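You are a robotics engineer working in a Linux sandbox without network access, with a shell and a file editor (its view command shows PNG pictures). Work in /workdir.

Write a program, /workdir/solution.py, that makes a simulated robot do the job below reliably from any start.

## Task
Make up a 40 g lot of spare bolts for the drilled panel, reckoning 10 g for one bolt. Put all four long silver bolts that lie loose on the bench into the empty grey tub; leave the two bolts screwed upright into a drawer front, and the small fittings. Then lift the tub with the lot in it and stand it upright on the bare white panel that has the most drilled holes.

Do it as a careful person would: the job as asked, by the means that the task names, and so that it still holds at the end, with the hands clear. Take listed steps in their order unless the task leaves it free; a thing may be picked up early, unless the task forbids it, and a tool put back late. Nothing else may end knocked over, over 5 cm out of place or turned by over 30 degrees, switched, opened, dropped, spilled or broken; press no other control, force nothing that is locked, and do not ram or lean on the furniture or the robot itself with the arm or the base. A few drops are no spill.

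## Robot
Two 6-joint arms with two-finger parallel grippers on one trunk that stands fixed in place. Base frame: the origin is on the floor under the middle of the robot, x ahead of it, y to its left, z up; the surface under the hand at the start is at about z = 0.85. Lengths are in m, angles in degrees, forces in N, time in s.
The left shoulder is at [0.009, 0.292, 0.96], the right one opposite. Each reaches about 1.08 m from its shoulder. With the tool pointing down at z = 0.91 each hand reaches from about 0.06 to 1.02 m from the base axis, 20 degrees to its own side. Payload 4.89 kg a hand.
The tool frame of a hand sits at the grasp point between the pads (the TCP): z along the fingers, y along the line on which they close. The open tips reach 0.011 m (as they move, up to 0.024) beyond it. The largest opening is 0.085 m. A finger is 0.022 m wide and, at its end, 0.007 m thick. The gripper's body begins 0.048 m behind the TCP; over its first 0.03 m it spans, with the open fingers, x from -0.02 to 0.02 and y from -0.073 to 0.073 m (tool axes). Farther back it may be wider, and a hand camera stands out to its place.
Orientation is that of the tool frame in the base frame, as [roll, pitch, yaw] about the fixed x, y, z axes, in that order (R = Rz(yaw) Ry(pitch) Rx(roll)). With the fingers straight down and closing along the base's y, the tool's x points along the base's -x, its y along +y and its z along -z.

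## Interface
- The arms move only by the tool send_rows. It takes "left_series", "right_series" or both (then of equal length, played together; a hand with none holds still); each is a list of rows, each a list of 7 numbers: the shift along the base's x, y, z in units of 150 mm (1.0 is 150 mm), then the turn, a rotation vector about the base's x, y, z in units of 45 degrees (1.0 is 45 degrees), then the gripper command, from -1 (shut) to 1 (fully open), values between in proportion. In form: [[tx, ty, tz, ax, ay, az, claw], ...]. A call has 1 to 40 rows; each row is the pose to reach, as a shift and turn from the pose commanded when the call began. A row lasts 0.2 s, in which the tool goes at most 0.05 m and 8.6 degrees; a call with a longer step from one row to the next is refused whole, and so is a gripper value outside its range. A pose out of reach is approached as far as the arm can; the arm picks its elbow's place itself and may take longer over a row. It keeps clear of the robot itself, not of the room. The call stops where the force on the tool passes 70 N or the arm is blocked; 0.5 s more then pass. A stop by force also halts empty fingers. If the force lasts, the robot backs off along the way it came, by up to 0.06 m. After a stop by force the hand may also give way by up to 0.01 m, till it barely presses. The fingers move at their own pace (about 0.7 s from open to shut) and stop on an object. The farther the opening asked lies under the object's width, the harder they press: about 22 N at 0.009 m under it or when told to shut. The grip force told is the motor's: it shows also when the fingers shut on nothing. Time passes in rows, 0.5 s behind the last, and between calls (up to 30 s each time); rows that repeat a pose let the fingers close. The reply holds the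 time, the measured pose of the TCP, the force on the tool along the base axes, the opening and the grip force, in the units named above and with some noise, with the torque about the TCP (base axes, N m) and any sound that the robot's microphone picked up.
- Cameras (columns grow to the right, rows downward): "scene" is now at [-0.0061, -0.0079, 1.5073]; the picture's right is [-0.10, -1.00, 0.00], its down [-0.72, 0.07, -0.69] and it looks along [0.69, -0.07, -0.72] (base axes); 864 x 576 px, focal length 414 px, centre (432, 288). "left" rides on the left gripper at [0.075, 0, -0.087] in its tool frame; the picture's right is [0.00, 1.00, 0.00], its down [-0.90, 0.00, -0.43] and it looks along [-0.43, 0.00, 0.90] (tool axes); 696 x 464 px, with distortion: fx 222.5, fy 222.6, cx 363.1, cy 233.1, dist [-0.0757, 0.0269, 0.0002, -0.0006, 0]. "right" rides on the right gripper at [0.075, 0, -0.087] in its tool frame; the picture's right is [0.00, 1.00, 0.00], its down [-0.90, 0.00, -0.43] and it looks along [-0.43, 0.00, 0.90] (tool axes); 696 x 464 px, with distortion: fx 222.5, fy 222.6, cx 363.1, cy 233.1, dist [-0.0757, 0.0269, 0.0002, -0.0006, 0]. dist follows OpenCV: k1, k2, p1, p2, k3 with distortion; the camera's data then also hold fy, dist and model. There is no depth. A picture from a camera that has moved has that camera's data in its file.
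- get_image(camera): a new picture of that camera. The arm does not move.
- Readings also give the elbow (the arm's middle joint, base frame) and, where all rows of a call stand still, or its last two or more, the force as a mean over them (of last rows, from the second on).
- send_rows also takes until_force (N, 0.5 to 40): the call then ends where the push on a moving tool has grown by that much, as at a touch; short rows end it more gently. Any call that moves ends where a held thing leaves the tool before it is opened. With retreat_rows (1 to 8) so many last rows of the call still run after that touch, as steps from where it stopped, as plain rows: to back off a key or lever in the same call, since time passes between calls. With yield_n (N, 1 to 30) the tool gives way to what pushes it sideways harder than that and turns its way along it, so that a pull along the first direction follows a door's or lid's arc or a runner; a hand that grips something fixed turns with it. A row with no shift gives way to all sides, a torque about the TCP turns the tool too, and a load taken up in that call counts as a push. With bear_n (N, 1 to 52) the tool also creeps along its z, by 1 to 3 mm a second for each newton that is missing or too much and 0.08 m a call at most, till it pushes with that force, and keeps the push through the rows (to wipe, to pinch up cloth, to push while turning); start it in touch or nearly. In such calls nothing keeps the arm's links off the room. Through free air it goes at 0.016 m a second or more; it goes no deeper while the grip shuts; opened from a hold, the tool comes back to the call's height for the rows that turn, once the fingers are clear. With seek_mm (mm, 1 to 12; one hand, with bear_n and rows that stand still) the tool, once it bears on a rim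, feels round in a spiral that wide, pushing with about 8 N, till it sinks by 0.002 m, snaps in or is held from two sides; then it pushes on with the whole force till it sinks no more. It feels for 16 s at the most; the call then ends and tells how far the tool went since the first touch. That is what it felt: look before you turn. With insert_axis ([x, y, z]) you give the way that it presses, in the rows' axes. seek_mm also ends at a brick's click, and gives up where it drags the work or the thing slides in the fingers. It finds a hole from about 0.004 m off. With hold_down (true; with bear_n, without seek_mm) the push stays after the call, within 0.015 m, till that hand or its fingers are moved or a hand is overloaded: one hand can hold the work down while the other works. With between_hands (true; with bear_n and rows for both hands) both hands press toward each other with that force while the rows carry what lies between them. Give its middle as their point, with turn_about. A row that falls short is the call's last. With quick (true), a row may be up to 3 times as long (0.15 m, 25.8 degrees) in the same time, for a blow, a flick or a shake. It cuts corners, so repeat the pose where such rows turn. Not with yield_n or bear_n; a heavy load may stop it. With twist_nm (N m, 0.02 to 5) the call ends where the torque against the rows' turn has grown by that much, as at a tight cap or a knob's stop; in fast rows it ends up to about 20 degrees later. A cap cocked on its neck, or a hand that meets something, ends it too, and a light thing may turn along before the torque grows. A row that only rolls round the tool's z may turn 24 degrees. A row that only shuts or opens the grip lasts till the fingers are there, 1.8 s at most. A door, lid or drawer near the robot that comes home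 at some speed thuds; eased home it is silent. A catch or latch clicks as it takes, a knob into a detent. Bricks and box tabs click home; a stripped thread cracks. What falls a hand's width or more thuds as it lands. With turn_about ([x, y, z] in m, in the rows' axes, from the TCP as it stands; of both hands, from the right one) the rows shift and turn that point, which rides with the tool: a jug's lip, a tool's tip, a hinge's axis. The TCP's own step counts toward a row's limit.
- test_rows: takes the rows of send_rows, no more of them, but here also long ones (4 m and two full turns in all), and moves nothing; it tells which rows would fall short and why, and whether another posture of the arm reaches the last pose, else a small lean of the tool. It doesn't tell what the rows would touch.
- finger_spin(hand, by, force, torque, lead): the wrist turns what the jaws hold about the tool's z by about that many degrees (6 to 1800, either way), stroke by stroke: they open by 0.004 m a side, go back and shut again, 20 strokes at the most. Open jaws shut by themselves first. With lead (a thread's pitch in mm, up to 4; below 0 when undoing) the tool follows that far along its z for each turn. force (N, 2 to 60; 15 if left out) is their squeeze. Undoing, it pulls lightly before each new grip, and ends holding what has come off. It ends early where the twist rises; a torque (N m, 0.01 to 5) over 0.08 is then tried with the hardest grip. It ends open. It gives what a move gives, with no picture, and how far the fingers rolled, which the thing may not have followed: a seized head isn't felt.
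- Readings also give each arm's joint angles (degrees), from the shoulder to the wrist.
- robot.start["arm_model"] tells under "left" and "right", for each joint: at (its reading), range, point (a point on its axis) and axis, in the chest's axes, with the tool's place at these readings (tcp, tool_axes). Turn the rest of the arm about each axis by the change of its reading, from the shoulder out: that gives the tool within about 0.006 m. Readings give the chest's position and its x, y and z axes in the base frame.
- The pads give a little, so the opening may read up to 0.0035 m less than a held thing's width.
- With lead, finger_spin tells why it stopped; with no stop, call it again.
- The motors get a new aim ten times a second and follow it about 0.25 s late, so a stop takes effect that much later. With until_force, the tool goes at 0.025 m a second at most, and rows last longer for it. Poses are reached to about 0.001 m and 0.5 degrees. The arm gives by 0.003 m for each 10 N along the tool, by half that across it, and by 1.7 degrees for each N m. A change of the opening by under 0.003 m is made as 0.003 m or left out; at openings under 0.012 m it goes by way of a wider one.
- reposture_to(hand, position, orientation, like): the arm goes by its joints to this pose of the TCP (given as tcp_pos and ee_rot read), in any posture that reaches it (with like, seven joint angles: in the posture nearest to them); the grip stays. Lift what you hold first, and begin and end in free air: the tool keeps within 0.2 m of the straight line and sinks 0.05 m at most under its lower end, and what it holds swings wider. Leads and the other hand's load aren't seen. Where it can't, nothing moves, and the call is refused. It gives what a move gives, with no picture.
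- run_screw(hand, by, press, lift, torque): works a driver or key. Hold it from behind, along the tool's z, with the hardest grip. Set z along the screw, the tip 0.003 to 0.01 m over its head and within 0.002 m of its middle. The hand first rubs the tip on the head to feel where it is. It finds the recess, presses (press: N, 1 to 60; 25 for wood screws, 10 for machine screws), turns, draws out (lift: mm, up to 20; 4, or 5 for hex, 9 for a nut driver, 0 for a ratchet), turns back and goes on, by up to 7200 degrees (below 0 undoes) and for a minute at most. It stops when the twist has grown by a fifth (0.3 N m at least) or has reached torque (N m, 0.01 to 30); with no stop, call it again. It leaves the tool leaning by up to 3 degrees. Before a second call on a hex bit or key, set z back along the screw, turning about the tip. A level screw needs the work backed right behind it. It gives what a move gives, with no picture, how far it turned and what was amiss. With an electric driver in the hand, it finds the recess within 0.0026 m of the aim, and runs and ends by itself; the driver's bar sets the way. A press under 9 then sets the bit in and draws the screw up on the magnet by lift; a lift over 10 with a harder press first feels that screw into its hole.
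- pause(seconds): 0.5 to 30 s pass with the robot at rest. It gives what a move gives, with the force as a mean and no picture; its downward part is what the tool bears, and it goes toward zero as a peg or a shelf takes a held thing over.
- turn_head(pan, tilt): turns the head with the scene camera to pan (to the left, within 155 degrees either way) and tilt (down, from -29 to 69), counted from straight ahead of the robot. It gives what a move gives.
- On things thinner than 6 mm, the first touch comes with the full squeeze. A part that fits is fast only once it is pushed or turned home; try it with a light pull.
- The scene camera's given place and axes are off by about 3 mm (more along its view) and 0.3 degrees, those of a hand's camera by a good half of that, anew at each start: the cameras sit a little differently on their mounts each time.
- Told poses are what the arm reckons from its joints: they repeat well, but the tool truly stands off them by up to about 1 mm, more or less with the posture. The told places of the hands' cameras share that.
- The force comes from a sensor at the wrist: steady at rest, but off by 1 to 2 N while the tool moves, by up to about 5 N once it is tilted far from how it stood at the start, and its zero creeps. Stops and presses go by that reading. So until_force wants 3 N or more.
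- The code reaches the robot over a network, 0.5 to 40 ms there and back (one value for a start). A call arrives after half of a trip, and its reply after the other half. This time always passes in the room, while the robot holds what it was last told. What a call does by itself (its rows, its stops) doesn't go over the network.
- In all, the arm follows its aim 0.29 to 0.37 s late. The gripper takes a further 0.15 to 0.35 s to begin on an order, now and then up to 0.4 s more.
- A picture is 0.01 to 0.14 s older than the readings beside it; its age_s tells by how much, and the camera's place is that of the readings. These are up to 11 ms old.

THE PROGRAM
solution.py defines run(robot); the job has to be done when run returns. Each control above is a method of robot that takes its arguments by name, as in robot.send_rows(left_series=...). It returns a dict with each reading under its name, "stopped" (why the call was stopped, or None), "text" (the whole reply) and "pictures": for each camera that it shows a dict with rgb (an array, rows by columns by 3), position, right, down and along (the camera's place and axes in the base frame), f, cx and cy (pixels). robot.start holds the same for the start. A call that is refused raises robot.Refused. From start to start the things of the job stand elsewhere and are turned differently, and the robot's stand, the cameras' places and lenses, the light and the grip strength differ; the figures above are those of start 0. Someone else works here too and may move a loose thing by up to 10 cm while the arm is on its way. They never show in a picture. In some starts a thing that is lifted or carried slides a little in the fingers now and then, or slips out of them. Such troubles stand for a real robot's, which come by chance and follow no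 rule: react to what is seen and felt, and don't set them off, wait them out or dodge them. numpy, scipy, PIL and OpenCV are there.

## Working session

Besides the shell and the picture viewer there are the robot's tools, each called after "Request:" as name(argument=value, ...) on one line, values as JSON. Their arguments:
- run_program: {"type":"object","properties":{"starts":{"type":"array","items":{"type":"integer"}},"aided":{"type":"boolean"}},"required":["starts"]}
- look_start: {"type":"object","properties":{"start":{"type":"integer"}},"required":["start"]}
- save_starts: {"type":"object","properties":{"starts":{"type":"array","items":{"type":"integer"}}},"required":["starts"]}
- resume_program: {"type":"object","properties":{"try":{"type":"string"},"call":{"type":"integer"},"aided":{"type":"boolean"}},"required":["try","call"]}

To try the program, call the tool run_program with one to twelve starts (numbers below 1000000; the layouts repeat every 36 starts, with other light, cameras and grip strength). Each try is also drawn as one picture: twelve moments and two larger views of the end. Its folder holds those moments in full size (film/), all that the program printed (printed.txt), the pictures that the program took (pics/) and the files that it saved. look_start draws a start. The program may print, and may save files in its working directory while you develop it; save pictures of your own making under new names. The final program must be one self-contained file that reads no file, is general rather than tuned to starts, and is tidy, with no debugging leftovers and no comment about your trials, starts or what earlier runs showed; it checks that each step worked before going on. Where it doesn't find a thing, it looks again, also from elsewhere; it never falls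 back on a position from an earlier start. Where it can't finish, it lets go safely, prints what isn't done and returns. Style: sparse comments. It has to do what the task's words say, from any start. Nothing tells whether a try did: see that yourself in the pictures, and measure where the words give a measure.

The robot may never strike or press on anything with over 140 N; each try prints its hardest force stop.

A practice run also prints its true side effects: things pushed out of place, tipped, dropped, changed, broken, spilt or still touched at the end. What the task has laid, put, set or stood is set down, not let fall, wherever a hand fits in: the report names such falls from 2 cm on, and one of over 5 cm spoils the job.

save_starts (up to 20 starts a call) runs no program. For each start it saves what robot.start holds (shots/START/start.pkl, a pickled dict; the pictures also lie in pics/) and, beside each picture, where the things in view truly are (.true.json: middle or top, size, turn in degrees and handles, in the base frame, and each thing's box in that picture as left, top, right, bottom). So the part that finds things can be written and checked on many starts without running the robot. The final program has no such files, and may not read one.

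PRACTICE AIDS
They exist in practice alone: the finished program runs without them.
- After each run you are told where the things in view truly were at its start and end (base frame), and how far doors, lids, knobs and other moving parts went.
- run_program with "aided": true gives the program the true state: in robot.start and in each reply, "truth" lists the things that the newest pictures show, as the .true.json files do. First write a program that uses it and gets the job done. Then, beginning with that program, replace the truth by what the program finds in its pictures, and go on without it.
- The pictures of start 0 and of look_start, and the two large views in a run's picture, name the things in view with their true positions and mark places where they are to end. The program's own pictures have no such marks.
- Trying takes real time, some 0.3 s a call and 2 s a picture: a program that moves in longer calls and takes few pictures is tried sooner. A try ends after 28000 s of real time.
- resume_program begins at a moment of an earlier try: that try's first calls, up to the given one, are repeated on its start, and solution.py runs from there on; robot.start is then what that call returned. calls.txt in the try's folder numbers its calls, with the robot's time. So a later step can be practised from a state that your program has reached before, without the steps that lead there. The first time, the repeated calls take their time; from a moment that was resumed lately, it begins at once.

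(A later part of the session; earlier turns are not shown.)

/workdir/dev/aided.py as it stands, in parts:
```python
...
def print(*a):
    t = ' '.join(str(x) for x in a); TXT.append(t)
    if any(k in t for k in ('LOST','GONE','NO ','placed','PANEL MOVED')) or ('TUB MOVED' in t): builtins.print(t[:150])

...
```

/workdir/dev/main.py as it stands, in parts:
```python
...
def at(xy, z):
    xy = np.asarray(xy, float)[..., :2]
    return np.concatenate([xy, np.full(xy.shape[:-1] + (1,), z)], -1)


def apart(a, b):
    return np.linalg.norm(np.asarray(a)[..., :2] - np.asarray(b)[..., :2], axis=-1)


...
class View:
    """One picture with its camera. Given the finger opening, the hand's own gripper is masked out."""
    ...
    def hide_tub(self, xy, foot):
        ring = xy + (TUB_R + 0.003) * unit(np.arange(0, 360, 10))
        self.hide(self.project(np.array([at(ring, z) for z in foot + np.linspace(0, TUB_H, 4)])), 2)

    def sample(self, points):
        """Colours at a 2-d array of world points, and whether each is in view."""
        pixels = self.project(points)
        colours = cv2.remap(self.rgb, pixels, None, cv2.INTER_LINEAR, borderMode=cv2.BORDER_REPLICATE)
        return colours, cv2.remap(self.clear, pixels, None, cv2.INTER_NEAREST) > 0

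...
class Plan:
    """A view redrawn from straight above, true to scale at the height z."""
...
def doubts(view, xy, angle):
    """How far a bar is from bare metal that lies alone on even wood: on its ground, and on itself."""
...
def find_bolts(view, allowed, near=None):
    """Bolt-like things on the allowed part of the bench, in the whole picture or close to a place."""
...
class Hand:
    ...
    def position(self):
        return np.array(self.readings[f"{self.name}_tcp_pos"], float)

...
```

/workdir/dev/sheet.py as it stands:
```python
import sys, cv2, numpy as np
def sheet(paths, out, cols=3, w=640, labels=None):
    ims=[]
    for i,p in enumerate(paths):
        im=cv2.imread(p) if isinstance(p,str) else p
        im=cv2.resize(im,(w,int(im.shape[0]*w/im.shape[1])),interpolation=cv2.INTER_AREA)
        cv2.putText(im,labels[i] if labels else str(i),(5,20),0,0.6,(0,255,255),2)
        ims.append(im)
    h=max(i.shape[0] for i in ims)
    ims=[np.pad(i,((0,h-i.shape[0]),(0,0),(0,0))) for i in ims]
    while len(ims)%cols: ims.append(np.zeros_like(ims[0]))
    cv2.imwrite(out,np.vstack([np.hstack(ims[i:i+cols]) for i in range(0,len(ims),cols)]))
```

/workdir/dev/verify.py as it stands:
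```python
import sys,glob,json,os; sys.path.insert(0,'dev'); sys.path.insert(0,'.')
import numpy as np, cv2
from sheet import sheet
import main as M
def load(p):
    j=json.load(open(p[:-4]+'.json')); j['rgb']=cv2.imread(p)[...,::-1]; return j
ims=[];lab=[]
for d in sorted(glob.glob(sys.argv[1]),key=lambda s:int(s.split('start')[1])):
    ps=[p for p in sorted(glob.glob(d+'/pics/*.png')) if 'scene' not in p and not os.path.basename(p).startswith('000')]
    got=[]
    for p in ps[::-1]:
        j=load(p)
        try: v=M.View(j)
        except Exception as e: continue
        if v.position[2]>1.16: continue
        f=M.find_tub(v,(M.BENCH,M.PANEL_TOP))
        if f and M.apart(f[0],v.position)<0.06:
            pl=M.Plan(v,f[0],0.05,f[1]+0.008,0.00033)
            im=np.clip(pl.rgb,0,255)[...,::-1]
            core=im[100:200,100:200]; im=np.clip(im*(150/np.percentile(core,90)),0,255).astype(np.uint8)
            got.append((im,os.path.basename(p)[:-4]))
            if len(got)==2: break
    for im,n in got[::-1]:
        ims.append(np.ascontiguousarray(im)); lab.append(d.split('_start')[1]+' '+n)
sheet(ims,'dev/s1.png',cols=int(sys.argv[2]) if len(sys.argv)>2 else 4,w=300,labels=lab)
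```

```bash
cd /workdir && python dev/verify.py 'runs/031_start*' 6 && ls -la dev/s1.png && cat runs/031_start173/printed.txt && cat runs/031_start173/calls.txt | cut -c1-150 | head -170
```

```text
-rw-r--r-- 1 agent agent 2474222 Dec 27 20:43 dev/s1.png
Done: the tub with the four bolts stands on the drilled panel.
1 3.1 s send_rows
2 4.4 s send_rows
3 4.4 s get_image
4 8.4 s send_rows
5 11.4 s send_rows
6 11.5 s get_image
7 16.4 s send_rows
8 19.0 s send_rows
9 19.0 s get_image
10 21.2 s send_rows
11 24.2 s send_rows
12 24.2 s get_image
13 27.6 s send_rows
14 29.1 s send_rows
15 29.9 s send_rows
16 31.8 s send_rows
17 34.3 s send_rows
18 36.1 s send_rows
19 36.1 s get_image
20 40.8 s send_rows
21 40.8 s get_image
22 42.3 s send_rows
23 43.9 s send_rows
24 48.6 s send_rows
25 50.7 s send_rows
26 50.7 s get_image
27 55.0 s send_rows
28 55.0 s get_image
29 55.2 s get_image
30 57.4 s send_rows
31 60.4 s send_rows
32 60.4 s get_image
33 64.1 s send_rows
34 65.6 s send_rows
35 66.5 s send_rows
36 68.1 s send_rows
37 70.6 s send_rows
38 72.5 s send_rows
39 72.5 s get_image
40 77.0 s send_rows
41 77.0 s get_image
42 78.7 s send_rows
43 80.4 s send_rows
44 84.5 s send_rows
45 84.5 s get_image
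46 87.0 s send_rows
47 87.0 s get_image
48 89.1 s send_rows
49 92.0 s send_rows
50 92.0 s get_image
51 95.5 s send_rows
52 96.9 s send_rows
53 97.8 s send_rows
54 99.5 s send_rows
55 102.0 s send_rows
56 104.8 s send_rows
57 104.8 s get_image
58 109.5 s send_rows
59 109.5 s get_image
60 110.9 s send_rows
61 112.6 s send_rows
62 113.7 s send_rows
63 113.7 s get_image
64 115.4 s send_rows
65 116.7 s send_rows
66 119.8 s send_rows
67 119.8 s get_image
68 124.4 s turn_head
69 124.4 s get_image
70 125.8 s turn_head
71 130.1 s turn_head
72 130.1 s get_image
73 131.5 s turn_head
74 135.4 s send_rows
75 137.3 s send_rows
76 137.3 s get_image
77 140.0 s send_rows
78 140.0 s get_image
79 143.1 s send_rows
80 143.1 s get_image
81 145.8 s send_rows
82 145.8 s get_image
83 148.2 s send_rows
84 148.2 s get_image
85 151.8 s send_rows
86 151.8 s get_image
87 154.5 s send_rows
88 154.5 s get_image
89 159.1 s send_rows
90 159.1 s get_image
91 161.7 s send_rows
92 161.7 s get_image
93 166.2 s send_rows
94 166.2 s get_image
95 169.1 s send_rows
96 169.1 s get_image
97 174.2 s send_rows
98 174.2 s get_image
99 179.7 s send_rows
100 179.7 s get_image
101 182.3 s send_rows
102 182.3 s get_image
103 184.3 s send_rows
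104 187.2 s send_rows
105 191.2 s send_rows
106 191.2 s get_image
107 192.7 s send_rows
108 196.8 s send_rows
109 199.5 s send_rows
110 199.5 s get_image
111 205.2 s send_rows
112 207.4 s send_rows
113 207.4 s get_image
114 212.4 s send_rows
115 212.4 s get_image
116 213.9 s send_rows
117 213.9 s get_image
118 214.2 s get_image
119 216.6 s send_rows
120 219.6 s send_rows
121 219.6 s get_image
122 223.0 s send_rows
123 224.4 s send_rows
124 225.3 s send_rows
125 227.0 s send_rows
126 229.4 s send_rows
127 231.5 s send_rows
128 231.5 s get_image
129 232.6 s send_rows
130 232.6 s get_image
131 237.3 s send_rows
132 237.3 s get_image
133 238.8 s send_rows
134 240.4 s send_rows
135 244.5 s send_rows
136 244.5 s get_image
137 246.2 s send_rows
138 247.5 s send_rows
139 250.6 s send_rows
140 250.6 s get_image
141 255.0 s send_rows
142 258.0 s send_rows
143 258.0 s get_image
144 262.7 s send_rows
145 262.7 s get_image
146 266.8 s send_rows
147 268.4 s send_rows
148 269.7 s send_rows
149 274.4 s send_rows
150 276.3 s send_rows
151 276.3 s get_image
152 278.3 s send_rows
153 279.8 s send_rows
154 281.2 s send_rows
155 282.3 s send_rows
156 282.3 s get_image
157 284.4 s send_rows
158 285.4 s send_rows
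159 288.3 s send_rows
```

View /workdir/runs/031_start173/film.png

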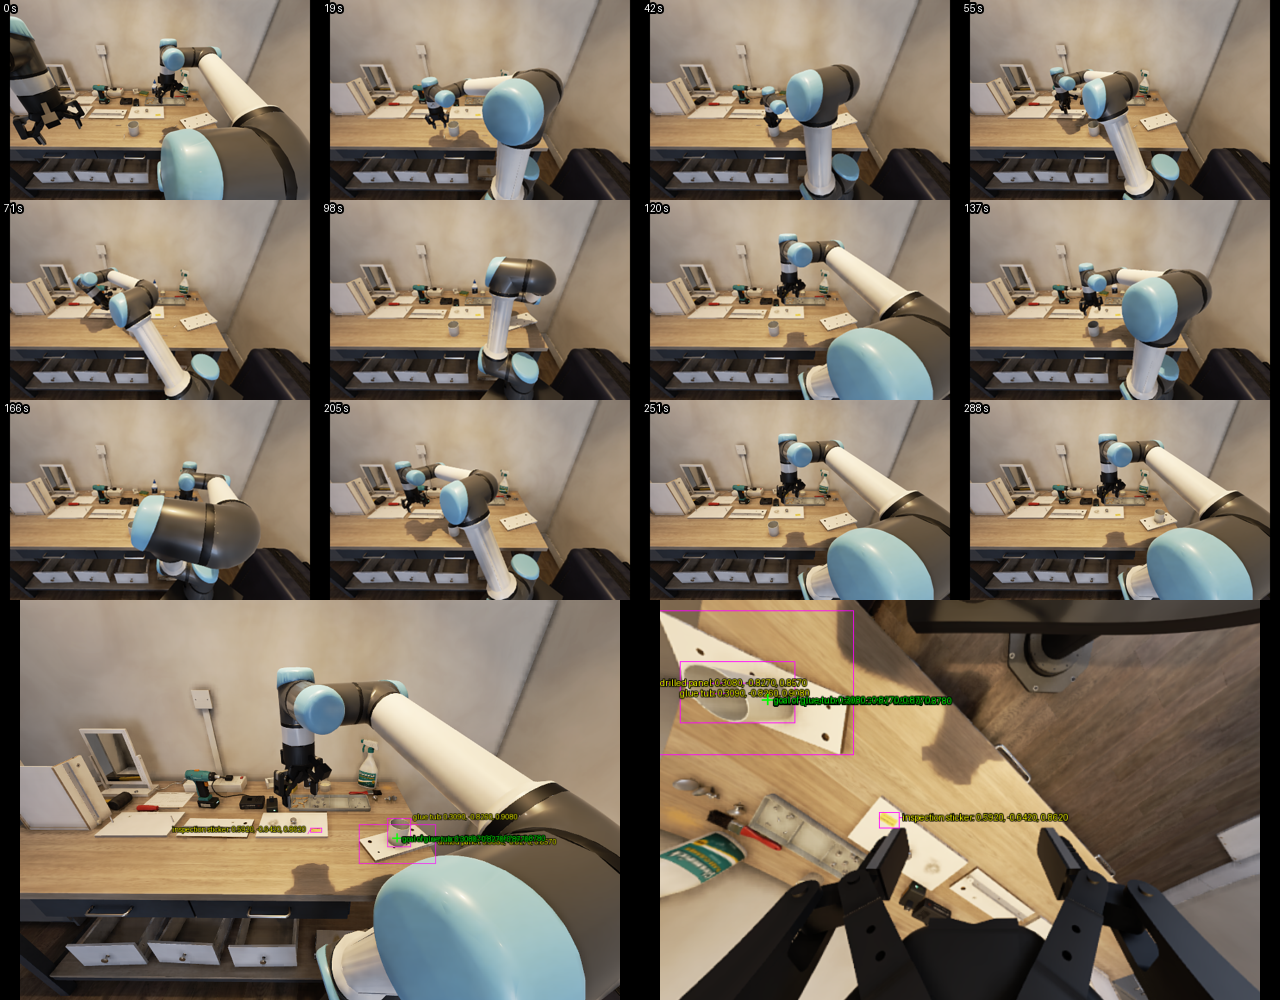

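View /workdir/dev/s1.png

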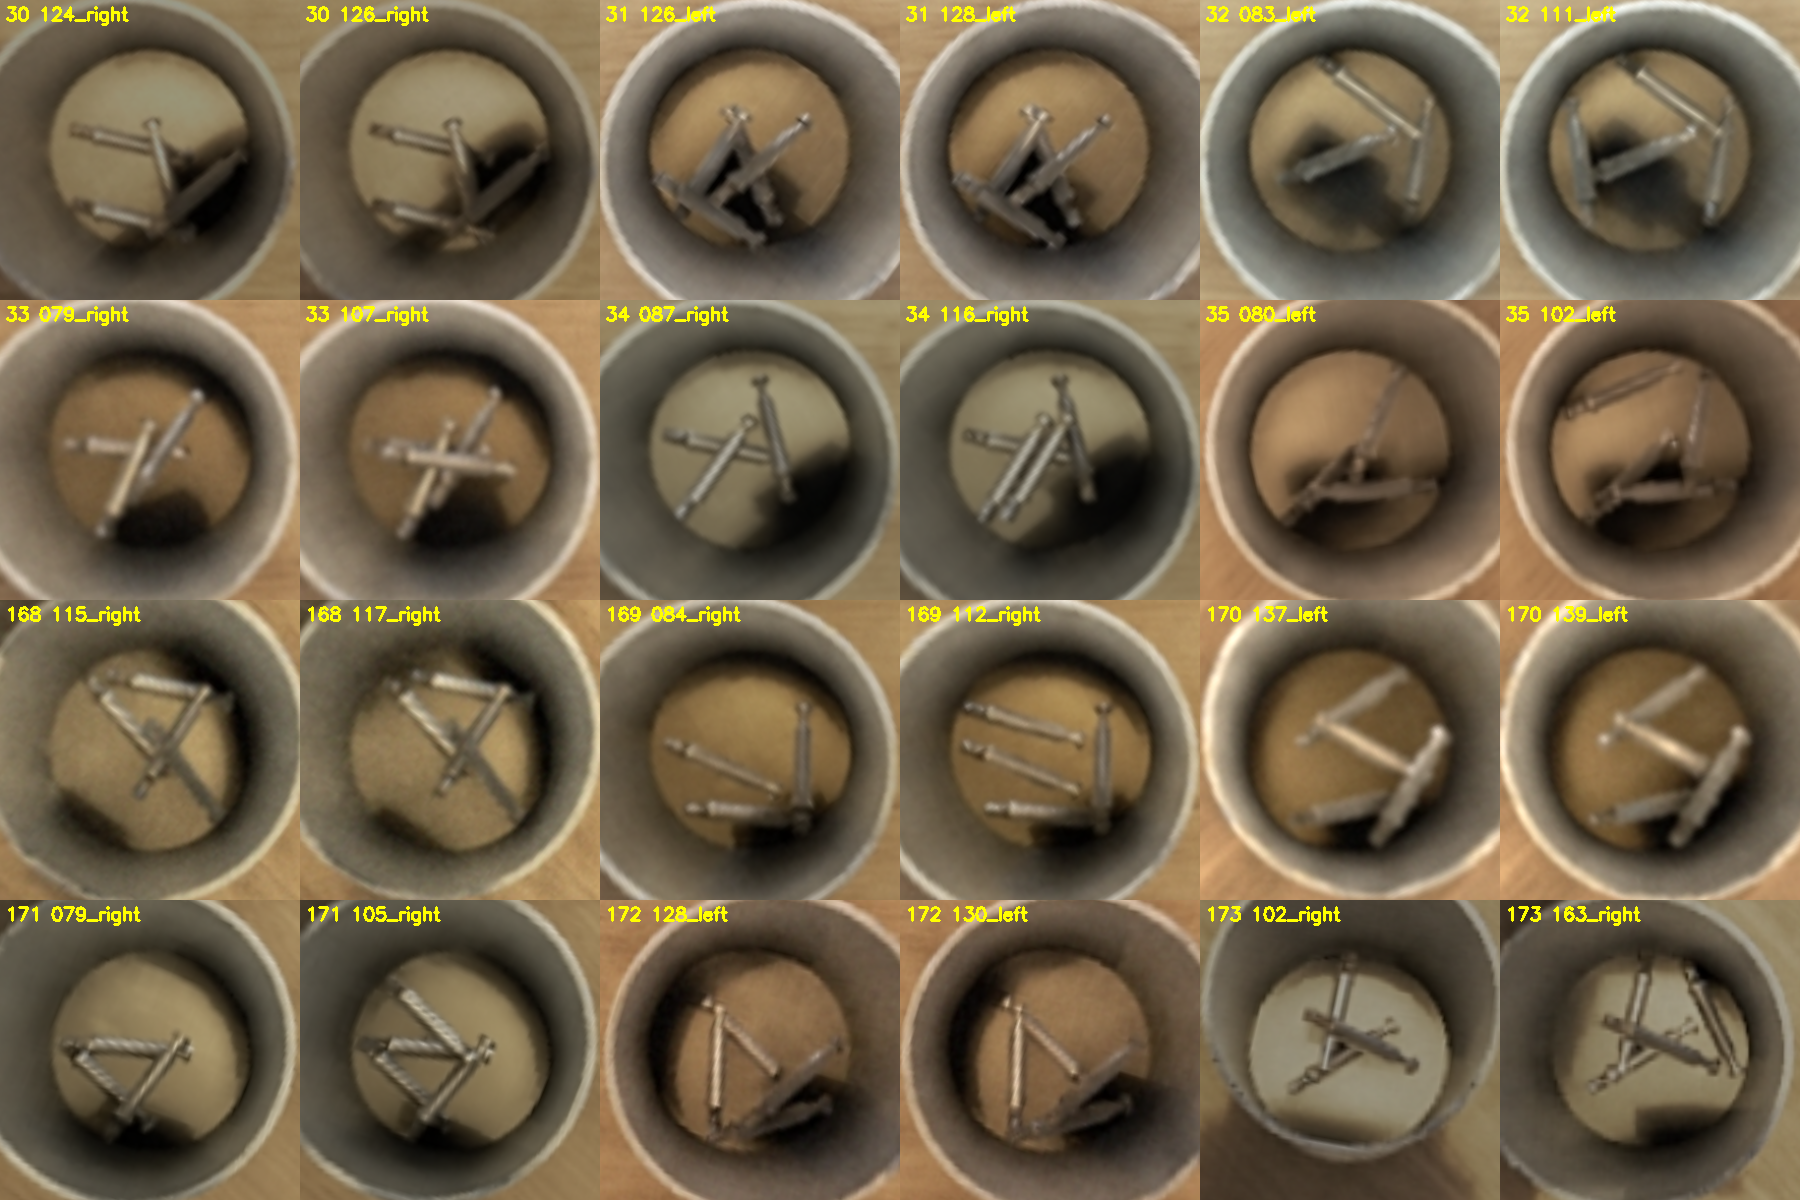

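```bash
cd /workdir && ls runs/031_start173/pics | grep png | tr '\n' ' '; cat > dev/why173.py <<'EOF'
import sys,glob,json,os; sys.path.insert(0,'dev')
import numpy as np, cv2
from sheet import sheet
import main as M
def load(p):
    j=json.load(open(p[:-4]+'.json')); j['rgb']=cv2.imread(p)[...,::-1]; return j
bolt=np.array([0.591,-0.311]); tub=np.array([0.571,-0.384])
ims=[];lab=[]
for p in sorted(glob.glob('runs/031_start173/pics/*.png')):
    j=load(p); n=os.path.basename(p)[:-4]
    v=M.View(j, None if 'scene' in p else 0.085)
    if not v.sample(M.at(bolt[None,None],0.853))[1].all(): continue
    v.hide_tub(tub,0.85)
    b=[x for x in M.find_bolts(v,lambda xy:M.apart(xy,bolt)<0.03)]
    pl=M.Plan(v,bolt,0.09,0.853,0.0006)
    ims.append(np.ascontiguousarray(np.clip(pl.rgb,0,255)[::-1,::-1,::-1].astype(np.uint8)))
    lab.append(n+(' %.2f'%b[0].doubt if b else ' -'))
    print(n, v.position.round(2), [(x.xy.round(3), round(x.doubt,2), np.round(M.doubts(v,x.xy,x.angle),2)) for x in b])
sheet(ims[:30],'dev/s2.png',cols=6,w=280,labels=lab[:30])
EOF
python dev/why173.py
```

```text
000_left.png 000_right.png 000_scene.png 003_scene.png 007_right.png 011_right.png 015_right.png 024_right.png 026_right.png 033_right.png 036_right.png 037_scene.png 041_right.png 050_right.png 053_right.png 058_right.png 060_right.png 064_right.png 073_right.png 075_right.png 080_right.png 085_scene.png 087_scene.png 090_scene.png 095_right.png 097_right.png 099_right.png 102_right.png 104_right.png 106_right.png 109_right.png 111_right.png 113_right.png 116_right.png 118_right.png 120_right.png 123_right.png 125_right.png 130_left.png 134_right.png 138_right.png 140_right.png 142_right.png 143_scene.png 146_right.png 154_right.png 156_right.png 158_right.png 163_right.png 167_scene.png 170_right.png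 172_right.png 179_right.png 185_right.png 000_left [ 0.31 -0.04  1.33] [(array([ 0.586, -0.311]), np.float64(0.43), array([ 0.43, -0.71]))]
000_scene [-0.02 -0.06  1.53] [(array([ 0.591, -0.313]), np.float64(0.46), array([ 0.46, -2.44]))]
003_scene [-0.02 -0.06  1.53] [(array([ 0.591, -0.313]), np.float64(0.54), array([ 0.54, -2.57]))]
007_right [ 0.57 -0.37  1.1 ] [(array([ 0.59 , -0.313]), np.float64(0.51), array([ 0.51, -0.18]))]
011_right [ 0.61 -0.32  1.1 ] [(array([ 0.591, -0.311]), np.float64(1.38), array([ 1.38, -0.84]))]
015_right [ 0.55 -0.29  1.05] [(array([ 0.591, -0.312]), np.float64(0.57), array([ 0.57, -1.73]))]
024_right [ 0.61 -0.45  1.1 ] []
026_right [ 0.61 -0.45  1.  ] []
033_right [ 0.57 -0.37  1.1 ] []
036_right [ 0.71 -0.35  1.1 ] []
037_scene [-0.02 -0.06  1.53] []
041_right [ 0.76 -0.31  1.05] []
050_right [ 0.52 -0.44  1.1 ] []
053_right [ 0.52 -0.44  1.  ] []
058_right [ 0.57 -0.37  1.1 ] []
073_right [ 0.58 -0.31  1.1 ] []
075_right [ 0.58 -0.31  1.  ] []
080_right [ 0.57 -0.37  1.1 ] []
085_scene [-0.02 -0.06  1.53] []
087_scene [-0.01 -0.01  1.51] []
090_scene [-0.07 -0.08  1.51] []
095_right [ 0.48 -0.37  1.15] []
097_right [ 0.38 -0.44  1.15] []
099_right [ 0.5  -0.26  1.15] []
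102_right [ 0.62 -0.39  1.15] []
104_right [ 0.64 -0.27  1.15] []
106_right [ 0.42 -0.56  1.15] []
109_right [ 0.29 -0.47  1.15] []
111_right [ 0.66 -0.15  1.15] []
140_right [ 0.38 -0.54  1.1 ] []
142_right [ 0.38 -0.53  1.1 ] []
143_scene [-0.02 -0.06  1.53] []
154_right [ 0.52 -0.44  1.1 ] []
156_right [ 0.52 -0.44  1.1 ] []
158_right [ 0.52 -0.44  1.  ] []
163_right [ 0.57 -0.37  1.1 ] []
167_scene [-0.02 -0.06  1.53] []
172_right [ 0.5  -0.37  1.08] []
```

```bash
cd /workdir && cat > dev/why173.py <<'EOF'
import sys,glob,json,os; sys.path.insert(0,'dev')
import numpy as np, cv2
from sheet import sheet
import main as M
def load(p):
    j=json.load(open(p[:-4]+'.json')); j['rgb']=cv2.imread(p)[...,::-1]; return j
bolt=np.array([0.397,-0.522]); tub=np.array([0.571,-0.384])
ims=[];lab=[]
for p in sorted(glob.glob('runs/031_start173/pics/*.png')):
    j=load(p); n=os.path.basename(p)[:-4]
    if int(n[:3])>147: break
    v=M.View(j, None if 'scene' in p else 0.085)
    if not v.sample(M.at(bolt[None,None],0.853))[1].all(): continue
    v.hide_tub(tub,0.85)
    b=[x for x in M.find_bolts(v,lambda xy:M.apart(xy,bolt)<0.16)]
    pl=M.Plan(v,bolt,0.16,0.853,0.001)
    ims.append(np.ascontiguousarray(np.clip(pl.rgb,0,255)[::-1,::-1,::-1].astype(np.uint8)))
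    lab.append(n+' '+' '.join('%.2f'%x.doubt for x in b))
    print(n, v.position.round(2), [(x.xy.round(3).tolist(), round(float(x.doubt),2), np.round(M.doubts(v,x.xy,x.angle),2).tolist()) for x in b])
sheet(ims[:36],'dev/s2.png',cols=6,w=280,labels=lab[:36])
EOF
python dev/why173.py
```

```text
000_left [ 0.31 -0.04  1.33] [([0.394, -0.52], 1.34, [1.34, -0.47]), ([0.4, -0.642], 0.8, [0.8, 0.22])]
000_right [ 0.3  -0.51  1.27] [([0.403, -0.644], 0.81, [0.81, -1.16]), ([0.397, -0.523], 2.0, [2.0, 0.85])]
000_scene [-0.02 -0.06  1.53] [([0.402, -0.645], 0.87, [0.87, 0.27])]
003_scene [-0.02 -0.06  1.53] [([0.404, -0.646], 0.37, [0.37, -2.37]), ([0.397, -0.52], 0.79, [0.79, -1.03])]
007_right [ 0.57 -0.37  1.1 ] [([0.4, -0.52], 1.12, [1.12, -2.05])]
011_right [ 0.61 -0.32  1.1 ] [([0.399, -0.52], 0.28, [0.28, -1.96])]
015_right [ 0.55 -0.29  1.05] []
024_right [ 0.61 -0.45  1.1 ] [([0.366, -0.387], 2.47, [2.47, 1.75]), ([0.399, -0.52], 1.16, [1.16, -0.0])]
026_right [ 0.61 -0.45  1.  ] [([0.403, -0.518], 1.15, [1.15, 0.13])]
033_right [ 0.57 -0.37  1.1 ] [([0.4, -0.519], 1.13, [1.13, -1.71])]
037_scene [-0.02 -0.06  1.53] [([0.403, -0.646], 0.44, [0.44, -2.4])]
058_right [ 0.57 -0.37  1.1 ] [([0.399, -0.521], 1.11, [1.11, -1.57])]
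064_right [ 0.4  -0.69  1.05] [([0.404, -0.645], 0.54, [0.54, -0.09]), ([0.398, -0.525], 0.89, [0.27, 0.89])]
080_right [ 0.57 -0.37  1.1 ] [([0.399, -0.521], 1.11, [1.11, -2.13])]
085_scene [-0.02 -0.06  1.53] [([0.397, -0.52], 0.75, [0.75, -1.14])]
087_scene [-0.01 -0.01  1.51] [([0.397, -0.521], 0.96, [0.96, -1.49])]
090_scene [-0.07 -0.08  1.51] []
095_right [ 0.48 -0.37  1.15] [([0.4, -0.519], 1.21, [1.21, -1.81])]
097_right [ 0.38 -0.44  1.15] [([0.398, -0.52], 1.82, [1.82, -0.79]), ([0.262, -0.527], 1.92, [1.92, 1.22]), ([0.51, -0.451], 1.39, [0.71, 1.39])]
106_right [ 0.42 -0.56  1.15] [([0.398, -0.524], 0.85, [0.85, -0.18])]
109_right [ 0.29 -0.47  1.15] [([0.395, -0.522], 0.85, [0.85, -0.64]), ([0.272, -0.507], 1.32, [1.32, -1.21])]
116_right [ 0.3  -0.58  1.15] [([0.397, -0.524], 1.61, [0.68, 1.61])]
125_right [ 0.22 -0.64  1.15] [([0.395, -0.525], 1.79, [0.42, 1.79])]
140_right [ 0.38 -0.54  1.1 ] [([0.297, -0.466], 1.98, [1.98, 0.88]), ([0.398, -0.52], 1.54, [1.54, -0.99]), ([0.344, -0.421], 1.19, [1.19, 0.43]), ([0.294, -0.441], 1.99, [1.99, 1.47]), ([0.548, -0.467], 2.69, [2.69, 1.21])]
142_right [ 0.38 -0.53  1.1 ] [([0.3, -0.462], 1.97, [1.97, 1.03]), ([0.397, -0.521], 1.93, [1.93, -1.2]), ([0.347, -0.418], 1.17, [1.17, 0.8]), ([0.293, -0.438], 2.11, [2.11, 1.29]), ([0.551, -0.463], 2.7, [2.7, 1.32])]
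143_scene [-0.02 -0.06  1.53] []
146_right [ 0.43 -0.49  1.05] [([0.399, -0.52], 1.1, [1.1, -1.12]), ([0.455, -0.505], 1.76, [1.61, 1.76])]
```

View /workdir/dev/s2.png

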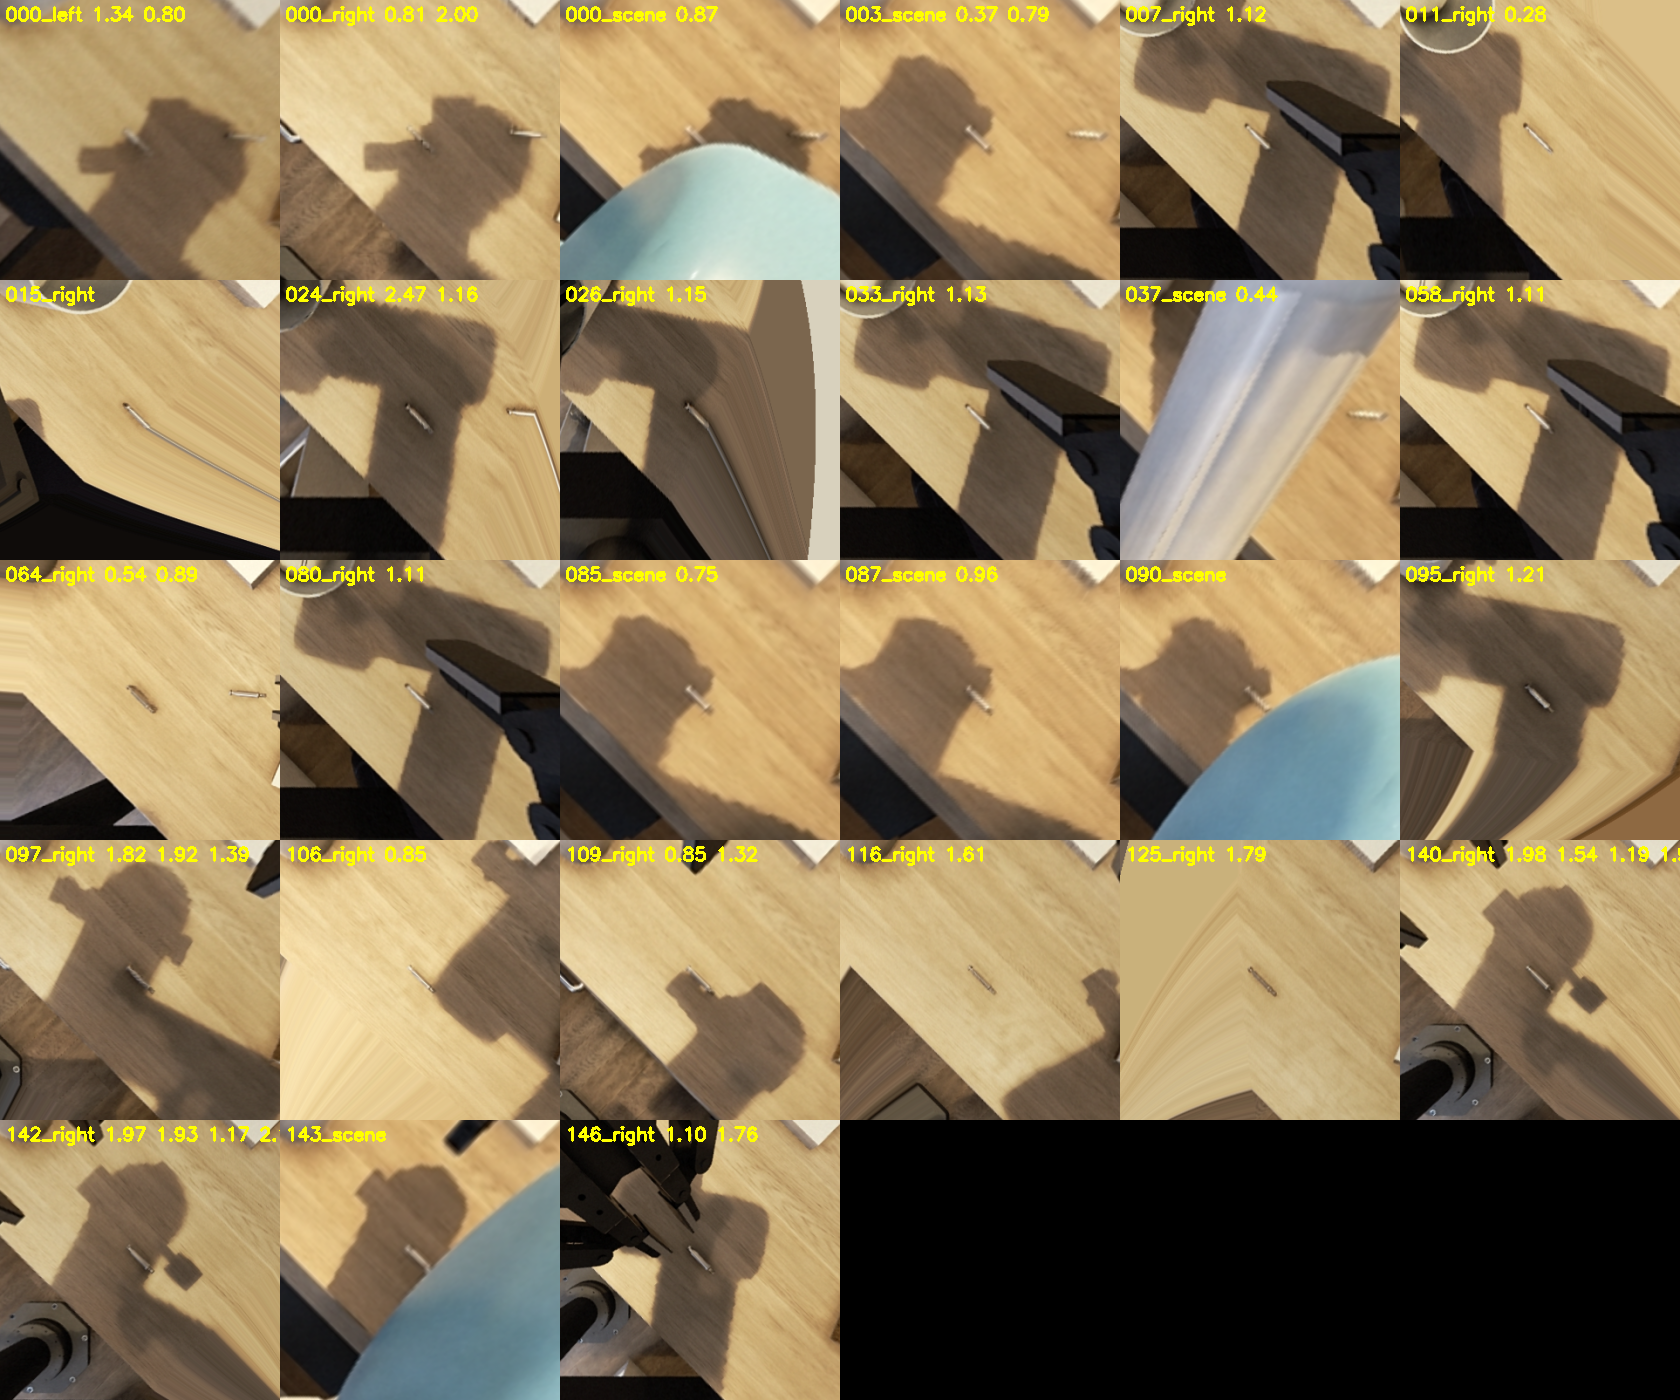

